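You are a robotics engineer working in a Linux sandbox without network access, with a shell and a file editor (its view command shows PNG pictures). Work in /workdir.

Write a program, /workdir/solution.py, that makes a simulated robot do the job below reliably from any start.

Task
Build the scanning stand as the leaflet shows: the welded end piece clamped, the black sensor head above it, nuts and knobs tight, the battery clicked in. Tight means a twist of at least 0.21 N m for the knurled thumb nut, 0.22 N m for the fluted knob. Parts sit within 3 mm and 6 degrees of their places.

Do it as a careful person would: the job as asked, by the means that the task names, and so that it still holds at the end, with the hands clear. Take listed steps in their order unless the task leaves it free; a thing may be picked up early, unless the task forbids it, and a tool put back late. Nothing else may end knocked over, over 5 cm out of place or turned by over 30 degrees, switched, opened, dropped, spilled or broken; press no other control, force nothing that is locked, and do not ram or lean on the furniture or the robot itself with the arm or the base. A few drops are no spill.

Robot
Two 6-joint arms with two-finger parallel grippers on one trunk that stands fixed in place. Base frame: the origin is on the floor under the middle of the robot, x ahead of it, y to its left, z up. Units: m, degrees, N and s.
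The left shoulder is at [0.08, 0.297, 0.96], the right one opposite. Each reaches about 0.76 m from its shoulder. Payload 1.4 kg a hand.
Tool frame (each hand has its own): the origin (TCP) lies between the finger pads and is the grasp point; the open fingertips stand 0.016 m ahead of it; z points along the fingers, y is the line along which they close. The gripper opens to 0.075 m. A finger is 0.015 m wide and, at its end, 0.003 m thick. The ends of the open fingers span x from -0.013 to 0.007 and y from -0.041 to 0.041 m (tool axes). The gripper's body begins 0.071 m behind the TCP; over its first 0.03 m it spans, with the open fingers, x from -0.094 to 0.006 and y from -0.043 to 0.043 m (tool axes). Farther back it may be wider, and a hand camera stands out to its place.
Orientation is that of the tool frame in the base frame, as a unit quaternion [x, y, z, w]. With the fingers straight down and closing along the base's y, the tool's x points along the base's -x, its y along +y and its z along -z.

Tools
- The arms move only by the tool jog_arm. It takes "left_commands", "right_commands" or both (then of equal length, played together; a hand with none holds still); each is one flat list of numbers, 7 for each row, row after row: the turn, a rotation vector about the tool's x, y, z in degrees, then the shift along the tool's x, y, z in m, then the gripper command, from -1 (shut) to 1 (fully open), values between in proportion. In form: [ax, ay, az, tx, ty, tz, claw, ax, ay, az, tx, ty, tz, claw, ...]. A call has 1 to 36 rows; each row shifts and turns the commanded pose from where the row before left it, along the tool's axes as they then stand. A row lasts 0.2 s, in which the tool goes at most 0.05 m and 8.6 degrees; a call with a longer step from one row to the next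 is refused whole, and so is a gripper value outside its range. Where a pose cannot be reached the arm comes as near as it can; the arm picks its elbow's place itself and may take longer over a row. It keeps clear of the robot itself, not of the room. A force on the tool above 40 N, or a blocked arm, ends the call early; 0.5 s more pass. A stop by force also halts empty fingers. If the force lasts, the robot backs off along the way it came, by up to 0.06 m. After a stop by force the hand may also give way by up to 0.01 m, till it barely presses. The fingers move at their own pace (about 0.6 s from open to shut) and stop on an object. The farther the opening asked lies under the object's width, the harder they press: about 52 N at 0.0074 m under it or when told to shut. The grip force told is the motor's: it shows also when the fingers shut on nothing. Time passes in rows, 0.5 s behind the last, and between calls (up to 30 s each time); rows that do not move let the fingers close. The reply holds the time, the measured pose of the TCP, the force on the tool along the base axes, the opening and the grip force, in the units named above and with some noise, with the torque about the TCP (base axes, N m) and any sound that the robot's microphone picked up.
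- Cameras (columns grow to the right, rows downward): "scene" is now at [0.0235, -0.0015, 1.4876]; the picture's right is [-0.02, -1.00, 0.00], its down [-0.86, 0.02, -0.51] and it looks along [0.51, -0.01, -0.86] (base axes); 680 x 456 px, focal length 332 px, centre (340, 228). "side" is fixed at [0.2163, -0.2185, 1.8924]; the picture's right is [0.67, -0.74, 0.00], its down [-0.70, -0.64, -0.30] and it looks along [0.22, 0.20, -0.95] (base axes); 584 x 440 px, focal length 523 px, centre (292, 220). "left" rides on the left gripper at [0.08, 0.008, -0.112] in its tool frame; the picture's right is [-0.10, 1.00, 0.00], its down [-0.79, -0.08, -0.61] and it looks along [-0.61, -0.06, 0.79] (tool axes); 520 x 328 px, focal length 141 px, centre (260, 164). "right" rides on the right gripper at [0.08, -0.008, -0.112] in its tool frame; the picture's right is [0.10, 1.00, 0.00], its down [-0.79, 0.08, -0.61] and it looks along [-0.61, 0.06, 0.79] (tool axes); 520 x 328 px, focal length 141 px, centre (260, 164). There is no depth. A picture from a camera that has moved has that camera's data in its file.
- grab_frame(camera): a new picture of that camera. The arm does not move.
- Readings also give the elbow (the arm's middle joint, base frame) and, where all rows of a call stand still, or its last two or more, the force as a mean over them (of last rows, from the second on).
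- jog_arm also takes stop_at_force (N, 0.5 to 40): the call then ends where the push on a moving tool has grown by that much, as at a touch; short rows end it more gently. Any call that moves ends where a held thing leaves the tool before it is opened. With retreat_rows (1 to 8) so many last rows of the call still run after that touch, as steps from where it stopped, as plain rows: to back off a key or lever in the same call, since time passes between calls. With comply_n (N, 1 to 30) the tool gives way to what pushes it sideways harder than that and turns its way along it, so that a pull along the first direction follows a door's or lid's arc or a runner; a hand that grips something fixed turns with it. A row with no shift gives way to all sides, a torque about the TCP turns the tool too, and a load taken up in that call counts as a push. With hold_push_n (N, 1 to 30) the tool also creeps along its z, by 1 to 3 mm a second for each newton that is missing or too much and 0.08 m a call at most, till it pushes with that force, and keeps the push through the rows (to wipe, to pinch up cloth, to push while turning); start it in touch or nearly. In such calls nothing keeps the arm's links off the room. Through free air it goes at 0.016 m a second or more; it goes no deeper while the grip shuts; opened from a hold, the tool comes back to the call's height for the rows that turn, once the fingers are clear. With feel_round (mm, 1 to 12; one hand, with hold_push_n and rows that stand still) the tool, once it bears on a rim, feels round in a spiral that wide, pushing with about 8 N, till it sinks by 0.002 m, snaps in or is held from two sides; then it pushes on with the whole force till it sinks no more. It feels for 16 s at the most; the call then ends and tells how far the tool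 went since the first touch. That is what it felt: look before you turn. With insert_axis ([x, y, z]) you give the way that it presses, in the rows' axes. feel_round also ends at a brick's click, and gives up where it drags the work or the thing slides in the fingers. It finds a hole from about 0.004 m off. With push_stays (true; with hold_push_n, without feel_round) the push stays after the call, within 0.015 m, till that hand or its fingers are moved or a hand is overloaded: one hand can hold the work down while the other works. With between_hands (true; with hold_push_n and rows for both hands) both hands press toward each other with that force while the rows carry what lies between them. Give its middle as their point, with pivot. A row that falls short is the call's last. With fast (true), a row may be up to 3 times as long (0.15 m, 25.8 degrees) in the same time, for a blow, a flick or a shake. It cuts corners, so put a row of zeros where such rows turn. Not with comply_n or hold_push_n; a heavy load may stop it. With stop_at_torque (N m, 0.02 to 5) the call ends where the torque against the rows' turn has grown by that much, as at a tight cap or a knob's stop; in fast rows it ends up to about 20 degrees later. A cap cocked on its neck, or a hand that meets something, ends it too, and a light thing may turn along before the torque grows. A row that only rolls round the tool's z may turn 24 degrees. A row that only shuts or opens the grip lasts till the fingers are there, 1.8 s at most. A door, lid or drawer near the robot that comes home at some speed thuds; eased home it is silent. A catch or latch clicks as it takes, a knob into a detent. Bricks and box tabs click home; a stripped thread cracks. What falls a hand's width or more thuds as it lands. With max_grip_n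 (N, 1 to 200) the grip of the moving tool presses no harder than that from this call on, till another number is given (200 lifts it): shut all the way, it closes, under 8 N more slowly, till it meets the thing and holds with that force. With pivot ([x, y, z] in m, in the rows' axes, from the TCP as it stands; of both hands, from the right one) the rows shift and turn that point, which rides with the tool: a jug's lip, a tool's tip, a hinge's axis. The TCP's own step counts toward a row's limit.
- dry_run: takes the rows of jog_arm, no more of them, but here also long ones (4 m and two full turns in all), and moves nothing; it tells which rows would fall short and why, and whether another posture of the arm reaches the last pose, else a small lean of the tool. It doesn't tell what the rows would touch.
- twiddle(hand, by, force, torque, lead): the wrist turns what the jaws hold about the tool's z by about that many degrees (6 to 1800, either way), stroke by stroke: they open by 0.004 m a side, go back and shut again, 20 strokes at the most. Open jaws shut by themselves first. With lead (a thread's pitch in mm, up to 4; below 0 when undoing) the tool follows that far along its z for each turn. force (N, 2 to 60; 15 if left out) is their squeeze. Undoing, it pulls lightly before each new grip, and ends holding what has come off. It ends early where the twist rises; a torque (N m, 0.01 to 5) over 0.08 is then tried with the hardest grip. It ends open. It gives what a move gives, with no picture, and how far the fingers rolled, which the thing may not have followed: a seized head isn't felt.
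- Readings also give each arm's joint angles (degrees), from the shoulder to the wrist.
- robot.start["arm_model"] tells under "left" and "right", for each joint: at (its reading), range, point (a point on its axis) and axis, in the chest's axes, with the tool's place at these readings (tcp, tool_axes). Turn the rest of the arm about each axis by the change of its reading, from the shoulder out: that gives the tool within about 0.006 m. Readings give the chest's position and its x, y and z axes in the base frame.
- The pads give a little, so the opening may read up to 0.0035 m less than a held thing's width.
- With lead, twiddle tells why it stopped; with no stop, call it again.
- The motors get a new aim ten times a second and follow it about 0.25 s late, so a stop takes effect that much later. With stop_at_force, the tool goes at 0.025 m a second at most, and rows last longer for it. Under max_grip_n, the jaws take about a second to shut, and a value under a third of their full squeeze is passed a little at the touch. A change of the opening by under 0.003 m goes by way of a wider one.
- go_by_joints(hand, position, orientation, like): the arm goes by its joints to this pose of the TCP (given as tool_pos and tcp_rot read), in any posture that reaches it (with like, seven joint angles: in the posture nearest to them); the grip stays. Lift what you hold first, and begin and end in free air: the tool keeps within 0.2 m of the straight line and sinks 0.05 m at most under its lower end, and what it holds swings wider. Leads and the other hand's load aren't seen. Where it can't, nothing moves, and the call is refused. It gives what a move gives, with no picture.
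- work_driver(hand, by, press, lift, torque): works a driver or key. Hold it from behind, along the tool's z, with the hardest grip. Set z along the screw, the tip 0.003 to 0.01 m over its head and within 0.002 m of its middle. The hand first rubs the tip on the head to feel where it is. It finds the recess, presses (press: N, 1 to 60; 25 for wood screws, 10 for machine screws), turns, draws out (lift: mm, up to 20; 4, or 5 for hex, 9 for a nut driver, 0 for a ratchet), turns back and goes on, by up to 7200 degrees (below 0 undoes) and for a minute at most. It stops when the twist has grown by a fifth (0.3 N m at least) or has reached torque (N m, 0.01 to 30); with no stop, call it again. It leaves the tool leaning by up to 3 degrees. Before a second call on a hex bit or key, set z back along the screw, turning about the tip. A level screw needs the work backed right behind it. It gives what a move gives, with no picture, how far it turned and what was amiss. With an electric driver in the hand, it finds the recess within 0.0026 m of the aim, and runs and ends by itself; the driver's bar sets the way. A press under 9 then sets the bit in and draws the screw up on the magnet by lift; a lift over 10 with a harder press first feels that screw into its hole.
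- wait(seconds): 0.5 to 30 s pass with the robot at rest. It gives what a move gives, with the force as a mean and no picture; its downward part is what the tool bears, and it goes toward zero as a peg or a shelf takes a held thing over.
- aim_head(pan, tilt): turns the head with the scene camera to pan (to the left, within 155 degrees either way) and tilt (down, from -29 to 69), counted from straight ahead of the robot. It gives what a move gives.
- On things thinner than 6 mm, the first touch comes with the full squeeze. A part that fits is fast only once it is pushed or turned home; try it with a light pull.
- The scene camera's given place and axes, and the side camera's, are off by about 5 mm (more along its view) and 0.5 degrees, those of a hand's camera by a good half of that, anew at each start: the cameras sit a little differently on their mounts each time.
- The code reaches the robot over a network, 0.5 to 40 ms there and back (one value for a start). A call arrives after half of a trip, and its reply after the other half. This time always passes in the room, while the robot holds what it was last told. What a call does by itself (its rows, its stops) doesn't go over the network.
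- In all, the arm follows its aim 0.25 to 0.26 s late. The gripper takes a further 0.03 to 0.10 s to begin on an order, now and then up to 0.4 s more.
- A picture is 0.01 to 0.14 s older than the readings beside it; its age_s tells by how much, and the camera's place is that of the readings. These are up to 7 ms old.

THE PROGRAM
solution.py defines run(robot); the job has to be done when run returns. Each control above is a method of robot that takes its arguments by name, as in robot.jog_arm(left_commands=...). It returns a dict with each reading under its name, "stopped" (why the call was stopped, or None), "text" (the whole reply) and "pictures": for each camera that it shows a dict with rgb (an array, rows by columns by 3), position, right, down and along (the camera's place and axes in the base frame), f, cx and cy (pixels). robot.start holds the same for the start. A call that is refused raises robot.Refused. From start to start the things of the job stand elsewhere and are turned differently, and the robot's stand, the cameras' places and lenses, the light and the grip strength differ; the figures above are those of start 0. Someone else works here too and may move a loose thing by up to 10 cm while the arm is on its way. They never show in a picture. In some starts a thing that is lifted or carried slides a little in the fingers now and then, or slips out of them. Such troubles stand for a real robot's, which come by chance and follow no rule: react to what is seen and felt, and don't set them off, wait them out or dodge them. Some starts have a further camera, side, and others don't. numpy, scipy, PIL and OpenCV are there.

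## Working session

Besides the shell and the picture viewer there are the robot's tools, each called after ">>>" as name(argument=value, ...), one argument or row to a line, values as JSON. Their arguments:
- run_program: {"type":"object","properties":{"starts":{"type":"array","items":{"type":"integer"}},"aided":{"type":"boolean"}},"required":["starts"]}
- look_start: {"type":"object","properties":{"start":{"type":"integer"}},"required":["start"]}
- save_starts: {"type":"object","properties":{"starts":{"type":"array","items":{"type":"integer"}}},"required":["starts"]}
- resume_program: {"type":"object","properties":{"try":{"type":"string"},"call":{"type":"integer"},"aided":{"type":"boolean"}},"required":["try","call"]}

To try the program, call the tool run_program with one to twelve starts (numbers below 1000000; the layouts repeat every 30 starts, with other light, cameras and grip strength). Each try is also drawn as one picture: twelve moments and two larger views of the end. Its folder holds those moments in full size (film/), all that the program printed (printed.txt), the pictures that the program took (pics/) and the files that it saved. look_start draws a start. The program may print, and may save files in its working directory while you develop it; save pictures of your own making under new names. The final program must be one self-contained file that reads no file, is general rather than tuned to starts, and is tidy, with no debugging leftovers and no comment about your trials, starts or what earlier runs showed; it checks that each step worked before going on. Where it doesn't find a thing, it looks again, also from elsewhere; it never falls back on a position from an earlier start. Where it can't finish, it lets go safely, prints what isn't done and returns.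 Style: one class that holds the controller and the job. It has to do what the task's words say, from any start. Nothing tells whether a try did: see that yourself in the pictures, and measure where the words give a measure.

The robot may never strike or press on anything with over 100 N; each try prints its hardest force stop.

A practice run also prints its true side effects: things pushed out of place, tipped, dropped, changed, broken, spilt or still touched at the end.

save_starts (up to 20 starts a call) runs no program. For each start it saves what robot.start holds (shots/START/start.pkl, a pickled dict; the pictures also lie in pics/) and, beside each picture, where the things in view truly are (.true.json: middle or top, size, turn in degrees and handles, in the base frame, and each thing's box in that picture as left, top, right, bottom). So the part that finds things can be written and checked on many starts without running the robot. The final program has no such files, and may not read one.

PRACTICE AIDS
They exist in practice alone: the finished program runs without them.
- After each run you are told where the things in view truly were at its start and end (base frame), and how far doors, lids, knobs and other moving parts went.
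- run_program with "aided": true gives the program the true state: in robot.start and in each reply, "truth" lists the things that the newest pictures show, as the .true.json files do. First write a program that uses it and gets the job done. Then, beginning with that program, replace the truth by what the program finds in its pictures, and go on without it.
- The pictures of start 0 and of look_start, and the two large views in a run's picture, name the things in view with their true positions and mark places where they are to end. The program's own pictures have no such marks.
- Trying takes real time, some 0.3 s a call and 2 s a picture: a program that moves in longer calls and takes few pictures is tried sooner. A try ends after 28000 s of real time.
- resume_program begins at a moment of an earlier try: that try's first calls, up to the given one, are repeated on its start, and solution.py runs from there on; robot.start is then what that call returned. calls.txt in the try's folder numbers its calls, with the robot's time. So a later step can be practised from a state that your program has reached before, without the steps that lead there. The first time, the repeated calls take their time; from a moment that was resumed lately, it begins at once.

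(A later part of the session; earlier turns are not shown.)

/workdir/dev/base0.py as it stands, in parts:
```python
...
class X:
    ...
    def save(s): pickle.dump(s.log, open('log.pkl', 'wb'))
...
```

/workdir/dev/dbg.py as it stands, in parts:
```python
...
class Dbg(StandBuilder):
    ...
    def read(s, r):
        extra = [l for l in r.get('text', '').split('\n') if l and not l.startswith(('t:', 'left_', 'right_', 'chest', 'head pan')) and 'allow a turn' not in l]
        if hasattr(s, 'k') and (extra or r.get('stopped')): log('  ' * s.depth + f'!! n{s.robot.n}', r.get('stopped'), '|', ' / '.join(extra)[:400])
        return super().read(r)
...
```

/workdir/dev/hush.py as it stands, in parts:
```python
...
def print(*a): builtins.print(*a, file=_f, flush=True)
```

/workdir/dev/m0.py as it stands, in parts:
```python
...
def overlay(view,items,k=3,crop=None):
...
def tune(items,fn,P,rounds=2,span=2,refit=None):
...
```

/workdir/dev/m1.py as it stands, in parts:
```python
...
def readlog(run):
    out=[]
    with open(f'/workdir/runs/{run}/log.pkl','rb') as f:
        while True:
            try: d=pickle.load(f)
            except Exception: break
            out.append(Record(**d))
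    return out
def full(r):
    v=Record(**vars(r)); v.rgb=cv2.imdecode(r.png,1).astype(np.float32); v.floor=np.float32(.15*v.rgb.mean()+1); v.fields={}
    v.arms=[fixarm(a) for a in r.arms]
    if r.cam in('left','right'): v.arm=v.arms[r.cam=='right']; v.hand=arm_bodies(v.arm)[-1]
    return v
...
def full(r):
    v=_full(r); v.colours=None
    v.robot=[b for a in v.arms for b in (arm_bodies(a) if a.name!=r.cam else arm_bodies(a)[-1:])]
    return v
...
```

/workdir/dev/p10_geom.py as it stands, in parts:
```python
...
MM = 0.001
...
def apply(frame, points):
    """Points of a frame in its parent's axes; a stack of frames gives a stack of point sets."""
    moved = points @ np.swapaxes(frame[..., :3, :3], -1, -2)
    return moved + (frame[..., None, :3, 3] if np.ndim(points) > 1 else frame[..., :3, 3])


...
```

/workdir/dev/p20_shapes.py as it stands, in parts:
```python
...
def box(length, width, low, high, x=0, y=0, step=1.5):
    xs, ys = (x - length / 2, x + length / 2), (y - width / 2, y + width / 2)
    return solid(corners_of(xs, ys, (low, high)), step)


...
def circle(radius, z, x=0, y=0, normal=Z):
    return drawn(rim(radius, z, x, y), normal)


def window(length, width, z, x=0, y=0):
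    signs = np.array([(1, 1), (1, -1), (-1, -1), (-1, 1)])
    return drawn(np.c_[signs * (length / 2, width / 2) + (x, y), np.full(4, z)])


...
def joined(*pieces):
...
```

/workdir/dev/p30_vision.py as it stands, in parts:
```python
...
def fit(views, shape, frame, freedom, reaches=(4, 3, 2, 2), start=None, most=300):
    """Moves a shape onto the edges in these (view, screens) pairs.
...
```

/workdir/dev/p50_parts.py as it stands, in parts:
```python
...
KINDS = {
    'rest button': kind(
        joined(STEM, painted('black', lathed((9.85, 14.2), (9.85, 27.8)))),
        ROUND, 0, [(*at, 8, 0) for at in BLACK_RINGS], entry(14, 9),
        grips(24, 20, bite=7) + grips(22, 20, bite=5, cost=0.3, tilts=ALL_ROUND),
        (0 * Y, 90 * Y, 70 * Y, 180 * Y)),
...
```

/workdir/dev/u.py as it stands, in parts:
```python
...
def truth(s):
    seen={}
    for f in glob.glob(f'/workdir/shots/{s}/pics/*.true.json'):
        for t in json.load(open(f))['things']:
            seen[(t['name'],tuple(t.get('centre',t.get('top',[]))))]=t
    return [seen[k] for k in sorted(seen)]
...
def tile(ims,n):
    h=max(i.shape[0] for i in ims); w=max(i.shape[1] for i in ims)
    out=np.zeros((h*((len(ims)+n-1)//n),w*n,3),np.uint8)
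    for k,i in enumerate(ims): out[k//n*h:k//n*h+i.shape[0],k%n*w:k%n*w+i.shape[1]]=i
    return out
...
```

>>> run_program(
  starts=[1,8,9],
  aided=true,
)

```text
start 1: the program ran to its end; ended at 705 s after 494 calls; force stops 0; side effects: none; picture: runs/022_start1/film.png
truly, at the start (base frame, m): rest button middle [0.265, 0.123, 0.754], turned -148.0 degrees; rest button middle [0.358, 0.453, 0.754], turned 86.0 degrees; rest button middle [0.462, 0.491, 0.754], turned -93.0 degrees; locating pin middle [0.399, 0.476, 0.761], turned 137.0 degrees; locating pin middle [0.324, 0.186, 0.761], turned 11.0 degrees; reference target middle [0.518, 0.325, 0.768], turned -163.0 degrees; reference target middle [0.52, 0.227, 0.768], turned 118.0 degrees; welded end piece middle [0.366, -0.265, 0.761], turned 62.0 degrees; strap clamp middle [0.277, 0.414, 0.746], turned 101.0 degrees; strap clamp middle [0.492, 0.395, 0.754], turned 77.0 degrees; square post middle [0.595, 0.35, 0.83], turned -90.0 degrees; square post middle [0.595, 0.286, 0.83], turned -90.0 degrees; sensor bridge middle [0.326, 0.0, 0.762], turned -90.0 degrees; black sensor head middle [0.505, -0.295, 0.78], turned 130.0 degrees; knurled thumb nut middle [0.284, 0.212, 0.748], turned 173.0 degrees; knurled thumb nut middle [0.428, 0.412, 0.748], turned -81.0 degrees
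truly, at the end (base frame, m): rest button middle [0.509, -0.05, 0.762], turned 27.0 degrees; rest button middle [0.509, 0.05, 0.762], turned -76.0 degrees; rest button middle [0.455, 0.0, 0.762], turned 12.0 degrees; locating pin middle [0.455, 0.05, 0.768], turned -101.0 degrees; locating pin middle [0.455, -0.05, 0.768], turned -102.0 degrees; reference target middle [0.518, 0.325, 0.768], turned -163.0 degrees; reference target middle [0.52, 0.227, 0.768], turned 118.0 degrees; welded end piece middle [0.482, 0.0, 0.797], turned -90.0 degrees; strap clamp middle [0.482, 0.081, 0.776], turned 90.0 degrees; strap clamp middle [0.482, -0.081, 0.776], turned -90.0 degrees; square post middle [0.595, 0.35, 0.83], turned -90.0 degrees; square post middle [0.595, 0.286, 0.83], turned -90.0 degrees; sensor bridge middle [0.326, 0.0, 0.762], turned -90.0 degrees; black sensor head middle [0.505, -0.295, 0.78], turned 130.0 degrees; knurled thumb nut middle [0.284, 0.212, 0.748], turned 173.0 degrees; knurled thumb nut middle [0.428, 0.412, 0.748], turned -81.0 degrees

start 8: the program ran to its end; ended at 201 s after 86 calls; force stops 0; side effects: none; picture: runs/022_start8/film.png
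truly, at the start (base frame, m): rest button middle [0.283, 0.386, 0.754], turned 64.0 degrees; rest button middle [0.59, 0.077, 0.754], turned 139.0 degrees; rest button middle [0.445, 0.415, 0.754], turned -12.0 degrees; locating pin middle [0.279, 0.195, 0.761], turned -37.0 degrees; locating pin middle [0.642, 0.325, 0.761], turned 5.0 degrees; reference target middle [0.559, 0.171, 0.768], turned -69.0 degrees; reference target middle [0.444, 0.263, 0.768], turned 103.0 degrees; welded end piece middle [0.388, -0.538, 0.761], turned -9.0 degrees; strap clamp middle [0.536, 0.424, 0.746], turned -100.0 degrees; strap clamp middle [0.478, 0.191, 0.746], turned 55.0 degrees; square post middle [0.595, 0.3, 0.83], turned -90.0 degrees; square post middle [0.595, 0.236, 0.83], turned -90.0 degrees; sensor bridge middle [0.326, -0.05, 0.762], turned -90.0 degrees; black sensor head middle [0.374, -0.279, 0.78], turned -66.0 degrees; knurled thumb nut middle [0.292, 0.313, 0.748], turned -146.0 degrees; knurled thumb nut middle [0.541, 0.229, 0.748], turned -98.0 degrees
truly, at the end (base frame, m): rest button middle [0.283, 0.386, 0.754], turned 64.0 degrees; rest button middle [0.399, 0.097, 0.772], turned -31.0 degrees; rest button middle [0.445, 0.415, 0.754], turned -12.0 degrees; locating pin middle [0.279, 0.195, 0.761], turned -37.0 degrees; locating pin middle [0.642, 0.325, 0.761], turned 5.0 degrees; reference target middle [0.559, 0.171, 0.768], turned -69.0 degrees; reference target middle [0.444, 0.263, 0.768], turned 103.0 degrees; welded end piece middle [0.388, -0.538, 0.761], turned -9.0 degrees; strap clamp middle [0.536, 0.424, 0.746], turned -100.0 degrees; strap clamp middle [0.478, 0.191, 0.746], turned 55.0 degrees; square post middle [0.595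, 0.3, 0.83], turned -90.0 degrees; square post middle [0.595, 0.236, 0.83], turned -90.0 degrees; sensor bridge middle [0.326, -0.05, 0.762], turned -90.0 degrees; black sensor head middle [0.374, -0.279, 0.78], turned -66.0 degrees; knurled thumb nut middle [0.292, 0.313, 0.748], turned -146.0 degrees; knurled thumb nut middle [0.541, 0.229, 0.748], turned -98.0 degrees

start 9: the program did not end by itself; ended at 135 s after 60 calls; force stops 0; side effects: none; picture: runs/022_start9/film.png
truly, at the start (base frame, m): rest button middle [0.319, 0.471, 0.754], turned 7.0 degrees; rest button middle [0.502, 0.262, 0.754], turned -151.0 degrees; rest button middle [0.579, 0.23, 0.754], turned 176.0 degrees; locating pin middle [0.542, 0.431, 0.761], turned -114.0 degrees; locating pin middle [0.49, 0.196, 0.761], turned -163.0 degrees; reference target middle [0.531, 0.512, 0.768], turned 40.0 degrees; reference target middle [0.655, 0.144, 0.768], turned 24.0 degrees; welded end piece middle [0.388, -0.374, 0.761], turned -24.0 degrees; strap clamp middle [0.488, 0.355, 0.754], turned -150.0 degrees; strap clamp middle [0.567, 0.375, 0.754], turned -90.0 degrees; square post middle [0.645, 0.35, 0.83], turned -90.0 degrees; square post middle [0.645, 0.286, 0.83], turned -90.0 degrees; sensor bridge middle [0.376, 0.0, 0.762], turned -90.0 degrees; black sensor head middle [0.488, -0.217, 0.78], turned 60.0 degrees; knurled thumb nut middle [0.328, 0.241, 0.748], turned 153.0 degrees; knurled thumb nut middle [0.568, 0.29, 0.748], turned 24.0 degrees
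truly, at the end (base frame, m): rest button middle [0.319, 0.471, 0.754], turned 7.0 degrees; rest button middle [0.502, 0.262, 0.754], turned -151.0 degrees; rest button middle [0.579, 0.23, 0.754], turned 176.0 degrees; locating pin middle [0.542, 0.431, 0.761], turned -114.0 degrees; locating pin middle [0.49, 0.196, 0.761], turned -163.0 degrees; reference target middle [0.531, 0.512, 0.768], turned 40.0 degrees; reference target middle [0.655, 0.144, 0.768], turned 24.0 degrees; welded end piece middle [0.388, -0.374, 0.761], turned -24.0 degrees; strap clamp middle [0.488, 0.355, 0.754], turned -150.0 degrees; strap clamp middle [0.567, 0.375, 0.754], turned -90.0 degrees; square post middle [0.645, 0.35, 0.83], turned -90.0 degrees; square post middle [0.645, 0.286, 0.83], turned -90.0 degrees; sensor bridge middle [0.376, 0.0, 0.762], turned -90.0 degrees; black sensor head middle [0.488, -0.217, 0.78], turned 60.0 degrees; knurled thumb nut middle [0.328, 0.241, 0.748], turned 153.0 degrees; knurled thumb nut middle [0.568, 0.29, 0.748], turned 24.0 degrees
```

```bash
cd /workdir/runs; tail -12 022_start9/printed.txt; tail -22 022_start9/out.txt; echo ======; tail -42 022_start8/out.txt | cut -c1-200; echo =====; grep -c . 022_start1/out.txt; grep -E "CHECK|insert|hook|RAISED|plan ->" 022_start1/out.txt | cut -c1-190
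```

```text
  look#2 l [ 0.9  1.2  4.2 -0.4 -0.2  0.5]
  look#3 l [-0.5  1.0 -0.5 -0.1  0.1  0.1]
  look#4 l [-0.1  0.5  1.1 -0.0 -0.1 -0.1]
  look#5 l [-0.8  0.2  0.2 -0.2  0.2  0.1]
  look#6 l [ 0.8 -0.6  0.1 -0.2 -0.2  0.0]
  look#7 l [-0.3 -0.2  0.1 -0.0 -0.0  0.0]
[ 0.2 -0.0  0.0 -2.6 -2.0  3.0] 0.002427521651017523
calibrate n30 t74 right
  look#8 r [ 6.7 -8.1  0.4 -3.1  0.8  2.0]
  look#9 r [ 1.3  1.9 -3.4  0.1 -0.3  0.1]
  look#10 r [-0.6 -2.0 -1.0  0.0 -0.5  0.1]
  look#11 r [ 0.0  0.5 -0.1 -0.1 -0.1 -0.1]
  look#12 r [ 0.4  0.5  0.4  0.1  0.0 -0.1]
  look#13 r [ 0.0  0.4 -0.2  0.1 -0.3 -0.1]
  look#14 r [-0.1  0.4 -0.7  0.1  0.1  0.2]
[-0.2 -0.0  0.4  1.9 -1.2  2.6] 0.0022904186974366126
CHECKPOINT 54
find n54 t126 rest button [ 27.0 -50.0   8.0]
  look#15 l [-0.2  0.2  0.3 -0.0 -0.1 -0.1]
  look#16 l
  find -> rest button
plan n60 t135 rest button target[ 27.0 -50.0   8.0   0.0   0.0   0.0] seat 0
======
[ 0.6 -0.5  0.1  2.5 -0.6  3.0] 0.001396952366960142
CHECKPOINT 54
find n54 t130 rest button [ 27.0 -50.0   8.0]
  look#15 l [-0.3 -0.4  0.0 -0.2 -0.1 -0.2]
  look#16 l [ 0.3 -0.4  0.1  0.1 -0.1  0.1]
  find -> rest button
plan n60 t140 rest button target[ 27.0 -50.0   8.0   0.0   0.0   0.0] seat 0
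  plan -> left grip[ -5.0   0.0  31.6   0.0 153.0   0.0] -> [ -73.5  161.3   26.5   71.7   41.4 -102.4] seat None q[-51.9  61.7 -12.6 -29.4  38.7 -60.9]
pick n60 t140 rest button left grip[ -5.0   0.0  31.6   0.0 153.0   0.0] -> [ -73.5  161.3   26.5   71.7   41.4 -102.4] seat None q[-51.9  61.7 -12.6 -29.4  38.7 -60.9]
  look#17 l [ 0.2 -0.9  0.6 -0.1  0.0 -0.1]
  track -> found 0.94/51 amt [ 0.5 -0.1 -0.3  0.0 -0.0 -0.0]
  look#18 l [ 0.7 -0.4  1.7 -0.1 -0.3 -0.0]
  track -> found 0.88/50 amt [ 0.2 -0.0 -0.4  0.0 -0.1 -0.0]
place n70 t180 gap 18.6 force [ 0.4 -1.0 -2.7] hold err [-1.1  0.0 -1.7  0.0 -0.2  0.0]
look#19 l [-0.3 -0.3 -0.4  0.1  0.0 -0.0]
hold found 0.94/54 amt [-1.8 -0.5  0.3 -0.0 -0.0] > [183.6 -34.7  -1.1 -72.6 -39.2  99.2] -2.7
look#20 l [-0.1 -0.8 -0.3 -0.3  0.1  0.1]
hold found 0.77/53 amt [ 0.3 -1.0  0.3  0.8 -0.0] > [-1.5  0.8  8.2  0.6 -0.4  0.7] 1.4
b [-0.0 -0.0 -1.5] > [-0.2  0.2  3.4 -0.0  0.1  0.0] 4.0
release n77 t190 left
  b [0.0 0.0 0.0] > [0.3 1.3 3.6 0.0 0.2 0.2] 1.7
find n80 t193 rest button [-73.5 161.3  26.5]
  look#21 l [-0.3  0.6  0.7  0.1 -0.1 -0.1]
  look#22 l [-0.6 -0.5 -0.6 -0.2  0.1 -0.1]
  find -> rest button
plan n86 t201 rest button target[ 27.0 -50.0   8.0   0.0   0.0   0.0] seat 0
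pick n86 t201 rest button 
Traceback (most recent call last):
  File "solution.py", line 1757, in run
    try: job(s,list(KINDS)[:4])
         ~~~^^^^^^^^^^^^^^^^^^^
  File "solution.py", line 1751, in job
    part=s.find(name,near); m=s.plan(part,goal); s.pick(part,m); s.place(m); near=part.pose[:3,3]
                                                 ~~~~~~^^^^^^^^
  File "solution.py", line 1737, in call
    try: out = getattr(StandBuilder, name)(s, *a, **k)
               ~~~~~~~~~~~~~~~~~~~~~~~~~~~^^^^^^^^^^^^
  File "solution.py", line 1532, in pick
    arm, grip, part.pose = move.arm, move.grip, move.start
                           ^^^^^^^^
AttributeError: 'NoneType' object has no attribute 'arm'

=====
429
CHECKPOINT 54
  plan -> right grip[   0.4    0.0   33.0   -0.0 -171.0   -0.0] -> [ 27.0 -50.0   8.0  -0.0  -0.0 135.0] seat 0 q[ 37.2  63.8 -34.5 -30.3  -8.4  97.8]
insert n74 t163 right [ 27.0 -50.0   8.0  -0.0  -0.0 135.0]
  hook n74 t163 right [ 27.0 -50.0  22.0  -0.0  -0.0 135.0]
    hook -> True
CHECKPOINT 87
  plan -> left grip[ -1.0   0.0  33.0   0.0 180.0   0.0] -> [  27.0   50.0    8.0   -0.0   -0.0 -135.0] seat 1 q[ -33.9   65.3  -39.2  -25.5   -0.5 -101.3]
insert n107 t214 left [  27.0   50.0    8.0   -0.0   -0.0 -135.0]
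  hook n107 t214 left [  27.0   50.0   22.0   -0.0   -0.0 -135.0]
    hook -> True
CHECKPOINT 122
  plan -> left grip[ -1.0   0.0  33.0   0.0 180.0   0.0] -> [ -27.0    0.0    8.0   -0.0   -0.0 -135.0] seat 2 q[-42.3  61.4 -31.7 -29.2  -0.5 -93.0]
insert n142 t264 left [ -27.0    0.0    8.0   -0.0   -0.0 -135.0]
  hook n142 t264 left [ -27.0    0.0   22.0   -0.0   -0.0 -135.0]
    hook -> True
CHECKPOINT 161
  plan -> left grip[ -3.7   0.0  32.3   0.0 162.0   0.0] -> [-27.0 -50.0   8.0  -0.0  -0.0 -45.0] seat 0 q[-41.5  61.4 -31.8 -47.0  -1.7  -3.4]
insert n181 t317 left [-27.0 -50.0   8.0  -0.0  -0.0 -45.0]
  hook n181 t317 left [-27.0 -50.0  22.0  -0.0  -0.0 -45.0]
    hook -> True
CHECKPOINT 197
  plan -> left grip[ -1.0   0.0  33.0   0.0 180.0   0.0] -> [ -27.0   50.0    8.0   -0.0   -0.0 -105.0] seat 1 q[-37.3  58.7 -26.3 -31.8  -0.5 -67.9]
insert n216 t369 left [ -27.0   50.0    8.0   -0.0   -0.0 -105.0]
  hook n216 t369 left [ -27.0   50.0   22.0   -0.0   -0.0 -105.0]
    hook -> True
CHECKPOINT 229
  plan -> right grip[   0.9    0.0   32.0   -0.0 -153.0   -0.0] -> [ -0.0   0.0  36.0  -0.0   0.0 -90.0] seat 0 q[  24.0   51.2   -8.5  -54.1   24.9 -116.8]
insert n249 t420 right [ -0.0   0.0  36.0  -0.0   0.0 -90.0]
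CHECKPOINT 370
  plan -> left grip[  -5.4   -0.0   34.7 -179.4    0.0   14.1] -> [-183.1 -229.5   -6.0  -20.6   13.8  111.1] seat None q[-65.6  62.9 -29.7 -62.9  -1.7  -1.5]
  plan -> right grip[-10.2   0.0  29.7   0.0 171.0   0.0] -> [  0.0 -81.0  22.0  -0.0  -0.0  90.0] seat 0 q[ 28.5  54.9 -22.6 -36.4   8.4  61.1]
insert n420 t620 right [  0.0 -81.0  22.0  -0.0  -0.0  90.0]
  hook n420 t620 right [  0.0 -81.0  47.0  -0.0  -0.0  90.0]
    hook -> True
CHECKPOINT 439
  plan -> left grip[-10.2   0.0  29.7   0.0 171.0   0.0] -> [  0.0  81.0  22.0   0.0  -0.0 -90.0] seat 1 q[-28.3  55.3 -23.2 -35.7  -8.4 -61.6]
insert n459 t669 left [  0.0  81.0  22.0   0.0  -0.0 -90.0]
  hook n459 t669 left [  0.0  81.0  47.0   0.0  -0.0 -90.0]
    hook -> True
CHECKPOINT 494
```

```bash
cd /workdir/runs; ls -la 022_start9; cat 022_start9/printed.txt; tail -3 022_start9/calls.txt | cut -c1-200; free -m; sed -n '/CHECKPOINT 229/,/CHECKPOINT 370/p' 022_start1/out.txt | cut -c1-130 | grep -v look | head -150
```

```text
total 9812
drwxr-xr-x  4 agent agent    4096 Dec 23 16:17 .
drwxr-xr-x 39 agent agent    4096 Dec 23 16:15 ..
-rw-r--r--  1 agent agent    1237 Jan  1  1970 calls.txt
drwxr-xr-x  2 agent agent    4096 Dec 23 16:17 film
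-rw-r--r--  1 agent agent 1497550 Jan  1  1970 film.png
-rw-r--r--  1 agent agent 4801487 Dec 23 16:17 log.pkl
-rw-r--r--  1 agent agent     990 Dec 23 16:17 out.txt
drwxr-xr-x  2 agent agent    4096 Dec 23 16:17 pics
-rw-r--r--  1 agent agent       0 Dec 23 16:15 printed.txt
-rw-r--r--  1 agent agent   88010 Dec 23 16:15 solution.py
-rw-r--r--  1 agent agent 3627541 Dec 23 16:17 state54.pkl
58 131.6 s go_by_joints
59 135.4 s jog_arm
60 135.4 s grab_frame
               total        used        free      shared  buff/cache   available
Mem:            3984         291        3713          13         199        3693
Swap:              0           0           0
CHECKPOINT 229
find n229 t383 welded end piece [ 0.0  0.0 36.0]
  find -> welded end piece
plan n237 t398 welded end piece target[  0.0   0.0  36.0   0.0   0.0 -90.0] seat 0
  plan -> right grip[   0.9    0.0   32.0   -0.0 -153.0   -0.0] -> [ -0.0   0.0  36.0  -0.0   0.0 -90.0] seat 0 q[  24.0   51.2   
pick n237 t398 welded end piece right grip[   0.9    0.0   32.0   -0.0 -153.0   -0.0] -> [ -0.0   0.0  36.0  -0.0   0.0 -90.0] sea
  track -> found 0.65/282 amt [-0.5 -0.4  0.2  1.0 -0.8 -0.0]
  track -> found 0.60/261 amt [-0.2 -0.4 -0.1  0.5 -0.8  0.1]
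place n245 t412 gap 43.8 force [-1.5 -0.8 -4.5] hold err [-1.2 -0.0 -0.8 -0.0 -0.1  0.0]
hold found 0.59/251 amt [ 0.3  0.6 -0.2 -0.4  0.1] > [ -63.2 -276.1  -21.3   -1.6   -2.9  152.3] -4.5
hold found 0.59/251 amt [ 0.1 -0.2  0.3 -0.1 -0.3] > [-5.8 -6.7 13.5 -2.5  1.0  0.2] -0.2
insert n249 t420 right [ -0.0   0.0  36.0  -0.0   0.0 -90.0]
  hold found 0.59/252 amt [ 0.0  0.0 -0.2 -0.0 -0.0] > [-4.8 -4.6 12.7 -1.0  1.1 -0.5] -0.4
  sink n252 t422 right [ -0.0   0.0  36.0  -0.0   0.0 -90.0]
    b [ 0.0  0.0 -3.5] > [-3.8 -5.6 12.7 -0.5  0.5 -0.3] 5.0
    b [ 0.4  0.6 -3.5] > [-4.6 -4.2 12.5 -0.5  0.2 -0.3] 4.6
    b [ 0.9  1.0 -3.5] > [-4.8 -3.4 12.4 -0.3  0.1 -0.2] 4.2
    b [ 1.7  1.2 -3.5] > [-3.3 -3.6 12.7 -0.3 -0.2 -0.1] 4.1
    b [ 1.9  2.0 -3.5] > [-2.4 -3.0 13.1 -0.3 -0.4  0.1] 3.7
    b [ 2.0  2.2 -3.5] > [-0.3 -2.2 13.1 -0.2 -0.4  0.1] 4.0
    b [ 1.1  2.8 -3.5] > [ 0.5 -0.6 12.6  0.0  0.1 -1.6] 5.7
    b [-3.0  0.0 -3.5] > [-2.1 -1.3 12.1 -0.0  0.5 -1.7] 5.2
    b [ 2.9  0.9 -3.5] > [ 3.5 -0.5 11.9 -0.4 -0.7  1.4] 4.5
    b [-3.0  0.5 -3.5] > [ 0.8  0.8 12.2  0.1 -0.0  1.6] 4.8
    b [-2.3 -1.9 -3.5] > [ 1.6 -1.8 11.5 -0.2  0.1  1.3] 6.6
  b [-0.0 -0.0 -2.5] > [ 3.0  0.2 12.0  0.2 -0.6  0.1] 5.0
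  hold found 0.57/247 amt [-0.7 -0.3 -0.0 -1.0  0.2] > [ 3.5 -0.9 12.4 -0.7 -0.6  0.1] 5.0
  hold found 0.56/249 amt [-0.1  0.1 -0.1  0.1  0.1] > [-1.3 -3.9 13.1 -1.1  0.3 -0.2] -2.9
  sink n270 t440 right [ -0.0   0.0  36.0  -0.0   0.0 -90.0]
    b [ 0.0  0.0 -3.5] > [-1.6 -3.5 12.4 -0.7  0.3 -0.1] 6.4
    b [ 0.3  0.6 -3.5] > [-0.7 -3.9 12.8 -0.4  0.0 -0.2] 6.3
    b [ 0.4  1.3 -3.5] > [-1.7 -2.7 12.8 -0.4  0.2 -0.1] 4.6
    b [ 1.5  1.5 -3.5] > [ 1.6 -1.9 12.8  0.1 -0.3 -2.5] 5.5
    b [-1.9  2.0 -3.5] > [-3.2 -0.3 12.8  0.2  0.4  2.4] 5.4
    b [ 3.0 -0.5 -3.5] > [ 0.1 -1.7 12.3 -0.2 -0.2  2.1] 6.0
    b [ 1.6  2.5 -3.5] > [ 3.7  1.7 13.0  1.0  0.1 -2.6] 4.4
    b [-2.7 -1.3 -3.5] > [ 2.5 -0.1 11.3 -0.4  1.1  0.1] 2.3
    b [-0.0  0.0 -3.5] > [ 5.3 -1.1 11.7 -0.2  0.4 -0.9] 5.0
    b [-0.7  0.1 -3.5] > [ 4.2  0.2 11.5  0.1  0.4 -0.7] 4.5
    b [-1.4  0.2 -3.5] > [ 3.9  0.6 11.8  0.0  0.6 -1.2] 4.6
    b [-2.1 -0.2 -3.5] > [ 3.5  0.7 11.8  0.1  0.4 -1.4] 4.6
    b [-2.7 -0.7 -3.5] > [ 2.5  0.4 11.4 -0.1  0.8 -0.3] 2.9
    b [-2.9 -0.6 -3.5] > [ 2.5  0.6 11.4  0.0  0.6 -0.7] 6.7
    b [-3.0 -0.4 -3.5] > [ 2.7  1.1 12.1  0.2  0.3 -1.0] 4.8
    b [-2.7 -1.3 -3.5] > [ 2.9  0.2 11.8  0.2  0.4 -2.2] 5.1
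    b [-2.8 -1.1 -3.5] > [ 1.8 -0.6 11.4  0.2  0.4 -1.5] 4.3
    b [-3.0  0.4 -3.5] > [ 2.0  0.6 11.9 -0.0  0.4  0.1] 3.3
    b [-2.6 -1.5 -3.5] > [ 3.2 -0.7 11.3 -0.2  0.7 -0.0] 3.7
  b [-0.0 -0.0 -2.5] > [ 3.5  1.1 11.8  0.0  0.5 -0.7] 5.8
  hold found 0.55/244 amt [-1.5  0.6  0.1 -0.7  0.3] > [ 4.4 -1.1 11.4 -0.7  0.4 -0.8] 5.8
  hold found 0.47/246 amt [ 0.3  0.4 -0.3 -1.0  0.3] > [ 0.9 -3.2 15.3 -1.8 -0.1 -0.2] -3.2
  sink n296 t468 right [ -0.0   0.0  36.0  -0.0   0.0 -90.0]
    b [-0.0  0.0 -3.5] > [ 0.7 -1.9 13.5 -0.3 -0.3 -0.1] 3.8
    b [-0.3  0.6 -3.5] > [-0.2 -0.9 13.7 -0.4 -0.1  0.1] 5.2
    b [-0.6  1.3 -3.5] > [ 1.4 -1.1 14.1 -0.2  0.0 -1.4] 6.4
    b [-1.9  0.9 -3.5] > [ 0.6 -1.2 14.1 -0.2  0.1 -1.0] 4.0
    b [ 0.5  2.8 -3.5] > [ 2.5  0.0 14.1 -0.1  0.1 -1.9] 4.9
    b [-3.0 -0.4 -3.5] > [ 0.6 -0.6 13.5 -0.2  0.5 -1.8] 4.3
    b [-1.8  2.4 -3.5] > [ 0.3 -0.2 13.4 -0.1  0.1 -1.1] 4.0
    b [-2.7  1.3 -3.5] > [ 0.0  0.5 13.9  0.0  0.4 -1.4] 5.3
    b [-1.7 -2.5 -3.5] > [ 1.1 -1.4 13.1 -0.2  0.0 -1.8] 5.8
    b [-1.1  2.8 -3.5] > [-0.3  0.5 13.6 -0.0  0.1 -0.1] 5.2
    b [ 0.1  3.0 -3.5] > [ 0.1  1.6 14.4 -0.1  0.0  1.9] 3.6
  b [-0.0 -0.0 -2.5] > [ 0.8  1.2 14.0  0.0  0.5  0.2] 2.7
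  hold found 0.53/245 amt [ 0.4  0.1  0.1 -0.7 -0.0] > [ 0.7  1.0 13.9 -0.6  0.5  0.2] 2.7
  hold found 0.57/246 amt [-0.1 -0.3 -0.1  0.4 -0.0] > [-2.4 -1.6 13.4 -0.2  0.5 -0.1] -4.1
  sink n314 t486 right [ -0.0   0.0  36.0  -0.0   0.0 -90.0]
    b [ 0.0  0.0 -3.5] > [-2.9 -0.7 12.9 -0.2  0.3 -0.1] 6.0
    b [ 0.6  0.3 -3.5] > [-1.7 -2.2 13.1 -0.1  0.3 -0.4] 6.0
    b [ 0.7  1.2 -3.5] > [-0.8 -2.3 13.8 -0.0  0.2 -0.2] 4.5
    b [ 1.0  1.9 -3.5] > [-1.0 -0.8 13.8 -0.1 -0.1  0.7] 3.9
    b [ 2.7  0.8 -3.5] > [ 3.3 -0.6 13.3 -0.0  0.0 -2.7] 5.9
    b [-3.0  0.4 -3.5] > [-0.7  1.3 13.1  0.3  0.6  2.5] 4.3
    b [ 2.3 -1.9 -3.5] > [ 7.8 -0.6 12.6 -0.1 -0.3 -3.7] 5.5
    b [-3.0  0.4 -3.5] > [ 3.7  1.0 13.2  0.1  0.5 -3.0] 3.9
    b [-2.6 -1.5 -3.5] > [ 2.7  0.2 12.2 -0.7  0.8  0.2] 4.7
    b [-3.0 -0.1 -3.5] > [ 2.7  0.6 12.4 -0.4  0.8  0.1] 5.8
    b [-3.0 -0.3 -3.5] > [ 2.8  0.6 12.4 -0.4  0.8 -0.2] 5.7
  b [-0.0 -0.0 -2.5] > [ 4.6 -0.5 12.9 -0.2  0.4 -0.7] 5.8
  hold found 0.54/245 amt [-0.1  0.0  0.2 -0.4 -0.1] > [ 4.5 -0.3 12.6 -0.6  0.4 -0.6] 5.8
  hold found 0.54/245 amt [ 0.2  0.0 -0.2 -0.4  0.0] > [-2.7 -4.5 14.7 -1.5 -0.3 -0.5] -4.6
  sink n332 t503 right [ -0.0   0.0  36.0  -0.0   0.0 -90.0]
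    b [ 0.0  0.0 -3.5] > [-2.5 -3.0 12.8 -0.3 -0.5 -0.2] 4.1
    b [ 0.0  0.0 -3.5] > [-2.9 -2.5 12.9 -0.3 -0.5 -0.1] 4.9
    b [ 0.6  0.4 -3.5] > [-2.5 -2.7 13.0 -0.3 -0.4 -0.2] 5.4
    b [ 1.1  0.8 -3.5] > [-1.4 -3.3 13.2 -0.2 -0.3 -0.9] 5.8
    b [ 0.7  2.0 -3.5] > [-1.5 -1.5 13.6 -0.0  0.2 -1.8] 4.2
    b [ 1.4  2.4 -3.5] > [ 1.8 -1.7 13.5 -0.0 -0.4 -1.0] 5.8
    b [-1.0  2.8 -3.5] > [ 0.8  0.3 13.5  0.2  0.1 -2.0] 5.1
    b [-2.9  0.8 -3.5] > [-2.3  0.9 13.3  0.3  0.5  0.7] 4.2
    b [ 2.5 -1.6 -3.5] > [ 1.9 -1.1 12.7 -0.2 -0.0  0.1] 5.2
    b [-2.7  1.4 -3.5] > [-2.9  0.9 13.5  0.4  0.6  1.7] 5.2
    b [ 2.7 -1.3 -3.5] > [ 3.1 -0.2 12.9 -0.1 -0.2 -0.9] 5.2
    b [-3.0  0.5 -3.5] > [-1.6  1.1 13.3  0.4  0.8  0.4] 4.9
  b [-0.0 -0.0 -2.5] > [ 0.2  1.6 13.4  0.4  0.3 -0.1] 4.8
  hold found 0.54/243 amt [ 0.2  0.3 -0.0 -0.9 -0.0] > [ 0.5  1.0 13.6 -0.4  0.2 -0.1] 4.8
  hold found 0.58/245 amt [ 0.1  0.1  0.1  0.2 -0.1] > [ 0.8 -0.5 14.1 -1.1  0.2 -0.4] -1.1
  sink n351 t523 right [ -0.0   0.0  36.0  -0.0   0.0 -90.0]
    b [-0.0 -0.0 -3.5] > [ 1.9  0.4 12.8 -0.3 -0.1 -0.2] 3.8
    b [-0.0 -0.0 -3.5] > [ 1.9  0.4 12.4 -0.2 -0.2 -0.1] 6.2
    b [-0.7 -0.1 -3.5] > [ 1.7  0.7 12.8 -0.3 -0.0 -0.3] 5.9
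    b [-1.4 -0.3 -3.5] > [ 0.6  1.2 12.8 -0.3  0.1  0.0] 4.8
    b [-1.0 -1.8 -3.5] > [ 1.0  0.5 12.1 -0.4 -0.0 -0.0] 5.6
    b [-2.4 -1.5 -3.5] > [ 1.3  0.7 12.3  0.1 -0.1 -1.7] 5.5
    b [-2.8 -1.2 -3.5] > [-1.7  0.0 12.0  0.1  0.6  0.8] 5.0
    b [ 3.0 -0.5 -3.5] > [ 6.5  0.2 12.4  0.0 -1.7  1.5] 4.2
    b [-3.0 -0.1 -3.5] > [ 1.6  1.6 12.4  0.5  0.7  1.7] 3.2
    b [-2.1 -2.1 -3.5] > [ 6.2 -0.6  6.4 -0.1 -1.2 -2.2] 1.3
    b [-0.0  0.0 -3.5] > [ 8.0  0.2  0.6 -0.1 -1.4 -0.6] 1.9
    b [-0.0 -0.0 -3.5] > [ 7.6  0.8 -0.1  0.0 -0.4 -0.6] 4.3
  b [-0.0 -0.0 -2.5] > [ 7.6  1.6  0.2  0.1 -0.2 -0.3] 4.5
  hold found 0.58/228 amt [-0.0  0.6  0.5 -0.4 -0.2] > [ 8.9  0.2  0.3 -0.3 -0.2 -0.4] 4.5
  b [-0.0 -0.0 -8.0] > [ 9.8 -2.4 -1.1 -0.6 -0.3 -0.6] 7.9
release n366 t539 right
  b [0.0 0.0 0.0] > [ 9.4  0.4  0.9 -0.2 -0.4 -0.4] 0.6
CHECKPOINT 370
```

```bash
cd /workdir/dev; cat an30.py; sed -n '/def overlay/,/def locate/p;/def sharp/,$p' m0.py
```

```text
exec(open('m1.py').read())
def gather(name,runs,dmax=.2):
    items=[]
    for run in runs:
        st=int(run.split('start')[1]); L=readlog(run)
        for k,l in enumerate(L):
            if l.cam not in('left','right'): continue
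            for t in l.truth:
                if t['name']!=name or t['tilt']>1: continue
                c=np.array(t['centre'])-bench(st); e=l.pose[:3,3]-c
                if np.linalg.norm(e)<dmax and angle(-e,l.pose[:3,2])<55 and t['foot_top_z'][0]<.7405 and min(np.linalg.norm(a['tool'][:3,3]-c) for a in l.arms)>.025:
                    v=full(l); F=pose(c*(1,1,0),(t['yaw']+180*(name=='strap clamp'))*Z); b=fit([(v,v.robot)],KINDS[name].shape,F,np.diag([3*MM,3*MM,.5*MM,.1,.1,.1]),(5,4,3,2,2))
                    if b.found>.6 and b.count>40: items.append((v,b.pose,v.robot))
    print(name,len(items)); return items
R=['014_start1','014_start8','014_start9','013_start15','013_start21','013_start24','010_start10','010_start12']
FR=np.diag([1*MM,1*MM,.01*MM,.01,.01,.01])
if __name__=='__main__':
  it=gather('locating pin',R)[:30]
  tune(it,lambda rs,h0,h1,c,rp,h2,rt,cs,R:joined(lathed((rs-cs,0),(rs,cs),(rs,h0)),lathed((R-c,h0),(R,h0+c),(R,h1-c),(R-c,h1)),lathed((rp,h1),(rp,h2),(rt,41))),dict(rs=4.7,h0=13,h1=27,c=.6,rp=4,h2=34.5,rt=2.5,cs=.6,R=8),3,1.5,FR)
  it=gather('rest button',R)[:30]
  tune(it,lambda h0,c,c0,R,h1:joined(lathed((R-c0,h0),(R,h0+c0),(R,h1-c),(R-c,h1))),dict(h0=13,c=.6,c0=.6,R=10,h1=28),3,1.5,FR)
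  it=gather('reference target',R)[:30]
  tune(it,lambda rs,h0,h1,R,c:joined(lathed((rs,0),(rs,h0)),lathed((R-c,h0),(R,h0+c),(R,h1-c),(R-c,h1)),ball(12,44)),dict(rs=4.7,h0=13,h1=26,R=7.5,c=.6),3,1.5,FR)
def overlay(view,items,k=3,crop=None):
    im=cv2.resize(view.rgb,None,fx=k,fy=k,interpolation=cv2.INTER_CUBIC); im=(255*(im.clip(0,255)/255)**.7).astype(np.uint8)
    for sh,fr,scr in items:
        pl,_=outline(view,sh,fr,scr,1500)
        for p in project(view,apply(fr,pl))[0]:
            x,y=np.round((p+.5)*k-.5).astype(int); im[y:y+1+(k>4),x:x+1+(k>4)]=(0,255,0)
    if crop is not None:
        c,h=crop; x,y=((project(view,c)[0]+.5)*k).astype(int); im=cv2.getRectSubPix(im,(2*h,2*h),(int(x),int(y)))
    return im
def locate(view,sh,F,scr,sig=(.012,3.5),n=4000):
def sharp(items,sh):
    tot=[]
    for v,fr,scr in items:
        pl,tg=outline(v,sh,fr,scr,1000)
        if len(pl)<3: continue
        px,n=pixels_and_normals(v,fr,pl,tg); a=sample(v.rgb,(px+.5*n)[None],cv2.INTER_CUBIC)[0]; b=sample(v.rgb,(px-.5*n)[None],cv2.INTER_CUBIC)[0]
        tot.append(np.sqrt(np.linalg.norm(a-b,axis=1)))
    return np.concatenate(tot).mean()
def tune(items,fn,P,rounds=2,span=2,refit=None):
    P=dict(P)
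    for r in range(rounds):
        if refit is not None: items[:]=[(v,fit([(v,scr)],fn(**P),fr,refit,(3,2,2,2)).pose,scr) for v,fr,scr in items]
        for k in P:
            c=P[k]+np.linspace(-1,1,9)*span*(1 if r<rounds-1 else .25)
            c=c[c>0.2]; P[k]=round(float(c[np.argmax([sharp(items,fn(**{**P,k:x})) for x in c])]),2)
    print(P); return P
```

```bash
cd /workdir/dev; rm -f ../v/*; grep -nE "look#|CHECK" ../runs/022_start1/out.txt | sed -n '/CHECKPOINT 229/,/CHECKPOINT 439/p' | awk '{print $1,$2,$3}' | tr '\n' ' '; cat > an34.py <<'E'
exec(open('m1.py').read())
L=readlog('022_start1'); K=KINDS['welded end piece']
ims=[]
for k in map(int,sys.argv[1:]):
    l=L[k]; v=full(l); F=[p[1] for p in l.parts if p[0]=='welded end piece'][0]
    ims.append(overlay(v,[(K.shape,F,v.robot)],3,(apply(F,K.shape.middle),300)))
u.save('a',u.tile(ims,2))
E
python3 an34.py 50 51 53 55
```

```text
187:CHECKPOINT 229  189: look#55 r 190: look#56 r 195: look#57 r 197: look#58 r 200:look#59 r  202:look#60 r [-0.4 205: look#61 r 220: look#62 r 222: look#63 r 245: look#64 r 247: look#65 r 262: look#66 r 264: look#67 r 279: look#68 r 281: look#69 r 297: look#70 r 299: look#71 r 315: look#72 r 320:CHECKPOINT 370  322: look#73 l 323: look#74 l 328: look#75 l 330: look#76 l 333:look#77 l  335:look#78 l [-0.6 341: look#79 r 342: look#80 r 347: look#81 r 349: look#82 r 352:look#83 r [ 354:look#84 r [-0.6 358: look#85 r 371: look#86 r 376:CHECKPOINT 439  
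```

View /workdir/v/a.png

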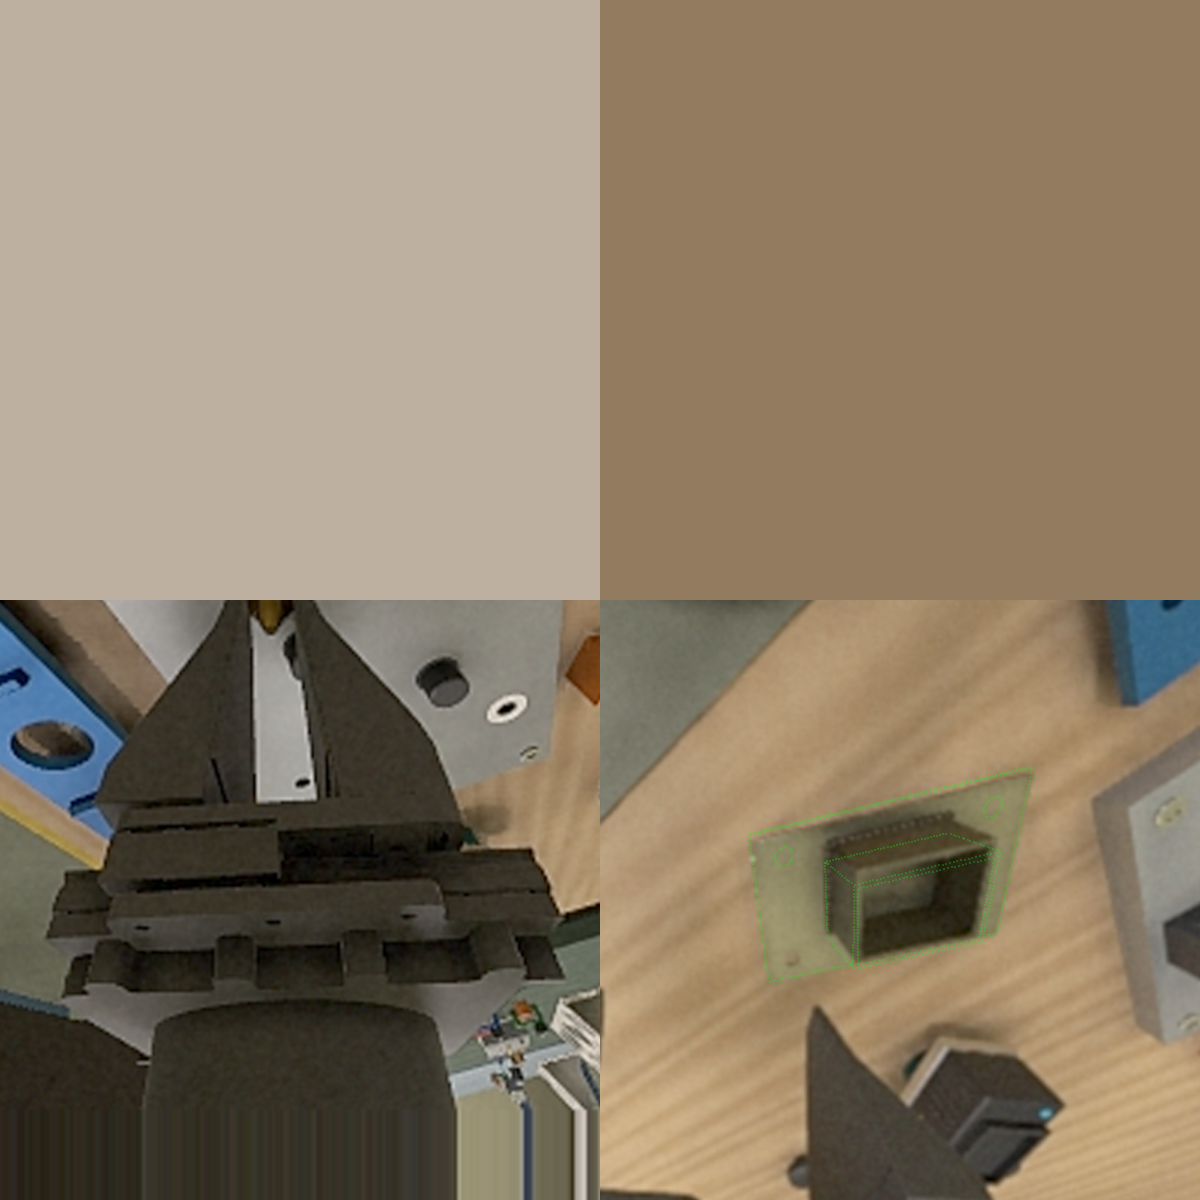

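```bash
cd /workdir/dev; rm -f ../v/*; python3 an34.py 57 58 60 72
```

```text
(no output)
```

View /workdir/v/a.png

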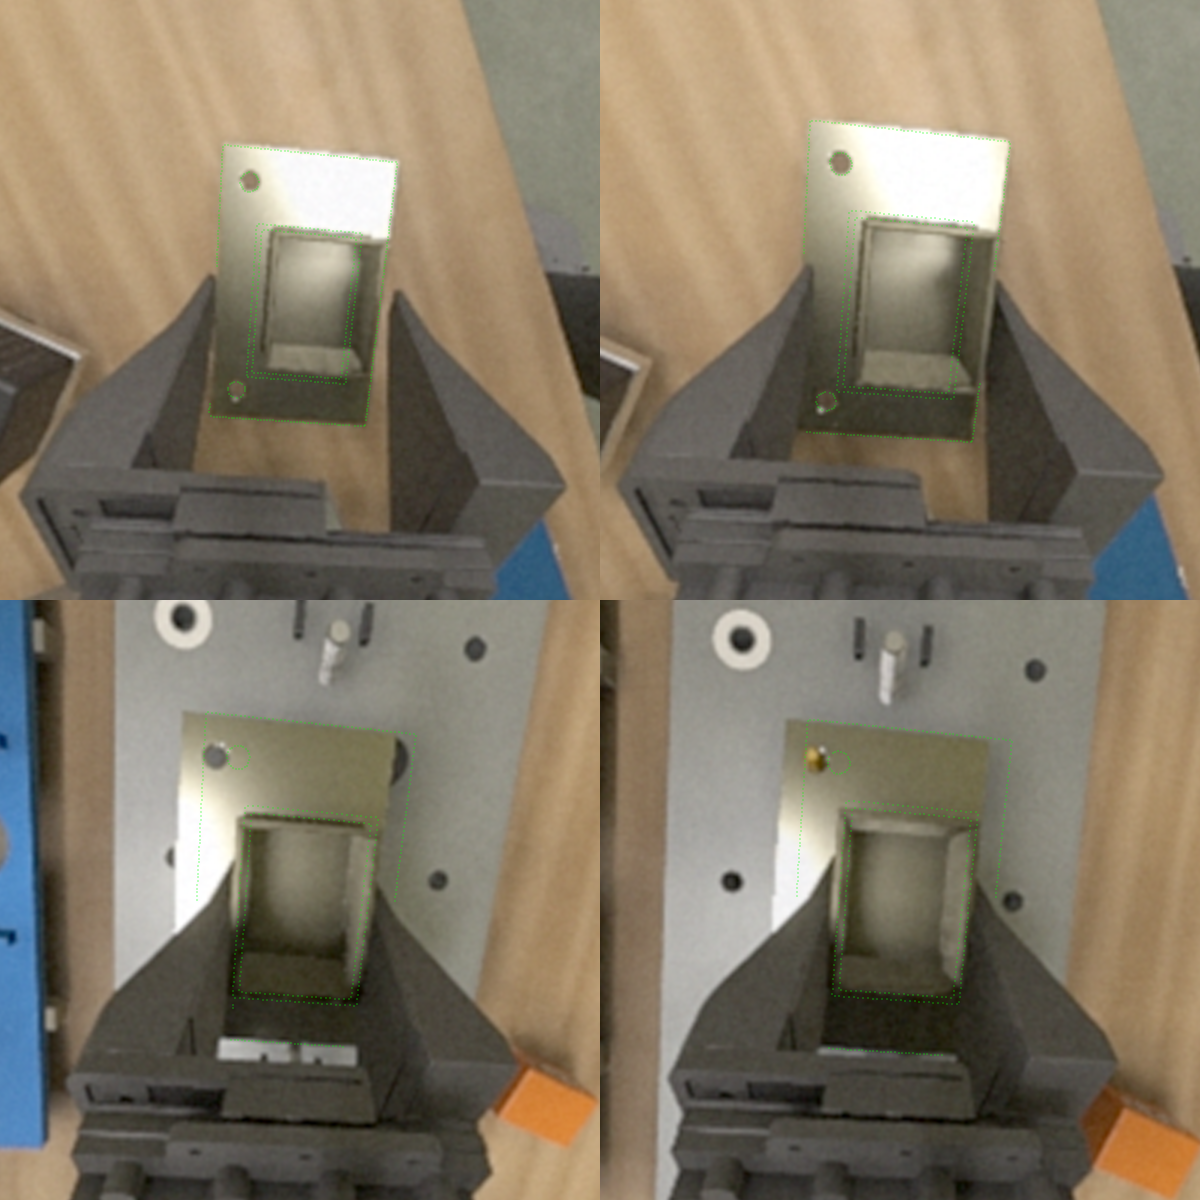

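```bash
cd /workdir/dev; cat > an35.py <<'E'
exec(open('m1.py').read())
L=readlog('022_start1')
def fn(a,b,t,l,w,y,h,k,r,hx,hy): return joined(box(a,b,0,t),box(l,w,t,h,y=y),window(l-k,w-k,h,y=y),circle(r,t,hx,-hy),circle(r,t,-hx,-hy))
P=dict(a=130,b=80,t=2.8,l=60,w=45,y=9,h=43,k=5,r=4.3,hx=50,hy=27)
items=[]
for k in (55,56,57,58):
    v=full(L[k]); F=[p[1] for p in L[57].parts if p[0]=='welded end piece'][0]
    items.append((v,fit([(v,v.robot)],fn(**P),F,np.diag([3*MM,3*MM,3*MM,.5,.5,.5]),(5,4,3,2,2)).pose,v.robot))
for k in (84,86,94,96):
    if k<len(L):
        v=full(L[k]); items.append((v,KINDS['welded end piece'].seats[0],v.robot+[(KINDS['strap clamp'].shape,p[1]) for p in v.parts if p[0]=='strap clamp']))
P=tune(items,fn,P,4,2,np.diag([1*MM,1*MM,1*MM,.2,.2,.2]))
u.save('a',u.tile([overlay(v,[(fn(**P),F,s)],3,(F[:3,3],200)) for v,F,s in items[:6]],3))
print({tuple(t['size']) for s in range(30) for t in u.truth(s) if 'piece' in t['name']})
E
python3 an35.py
```

```text
{'a': 130.12, 'b': 79.5, 't': 2.8, 'l': 56.5, 'w': 45.12, 'y': 9.38, 'h': 42.25, 'k': 0.62, 'r': 4.42, 'hx': 50.0, 'hy': 26.5}
{(0.13, 0.08, 0.043)}
```

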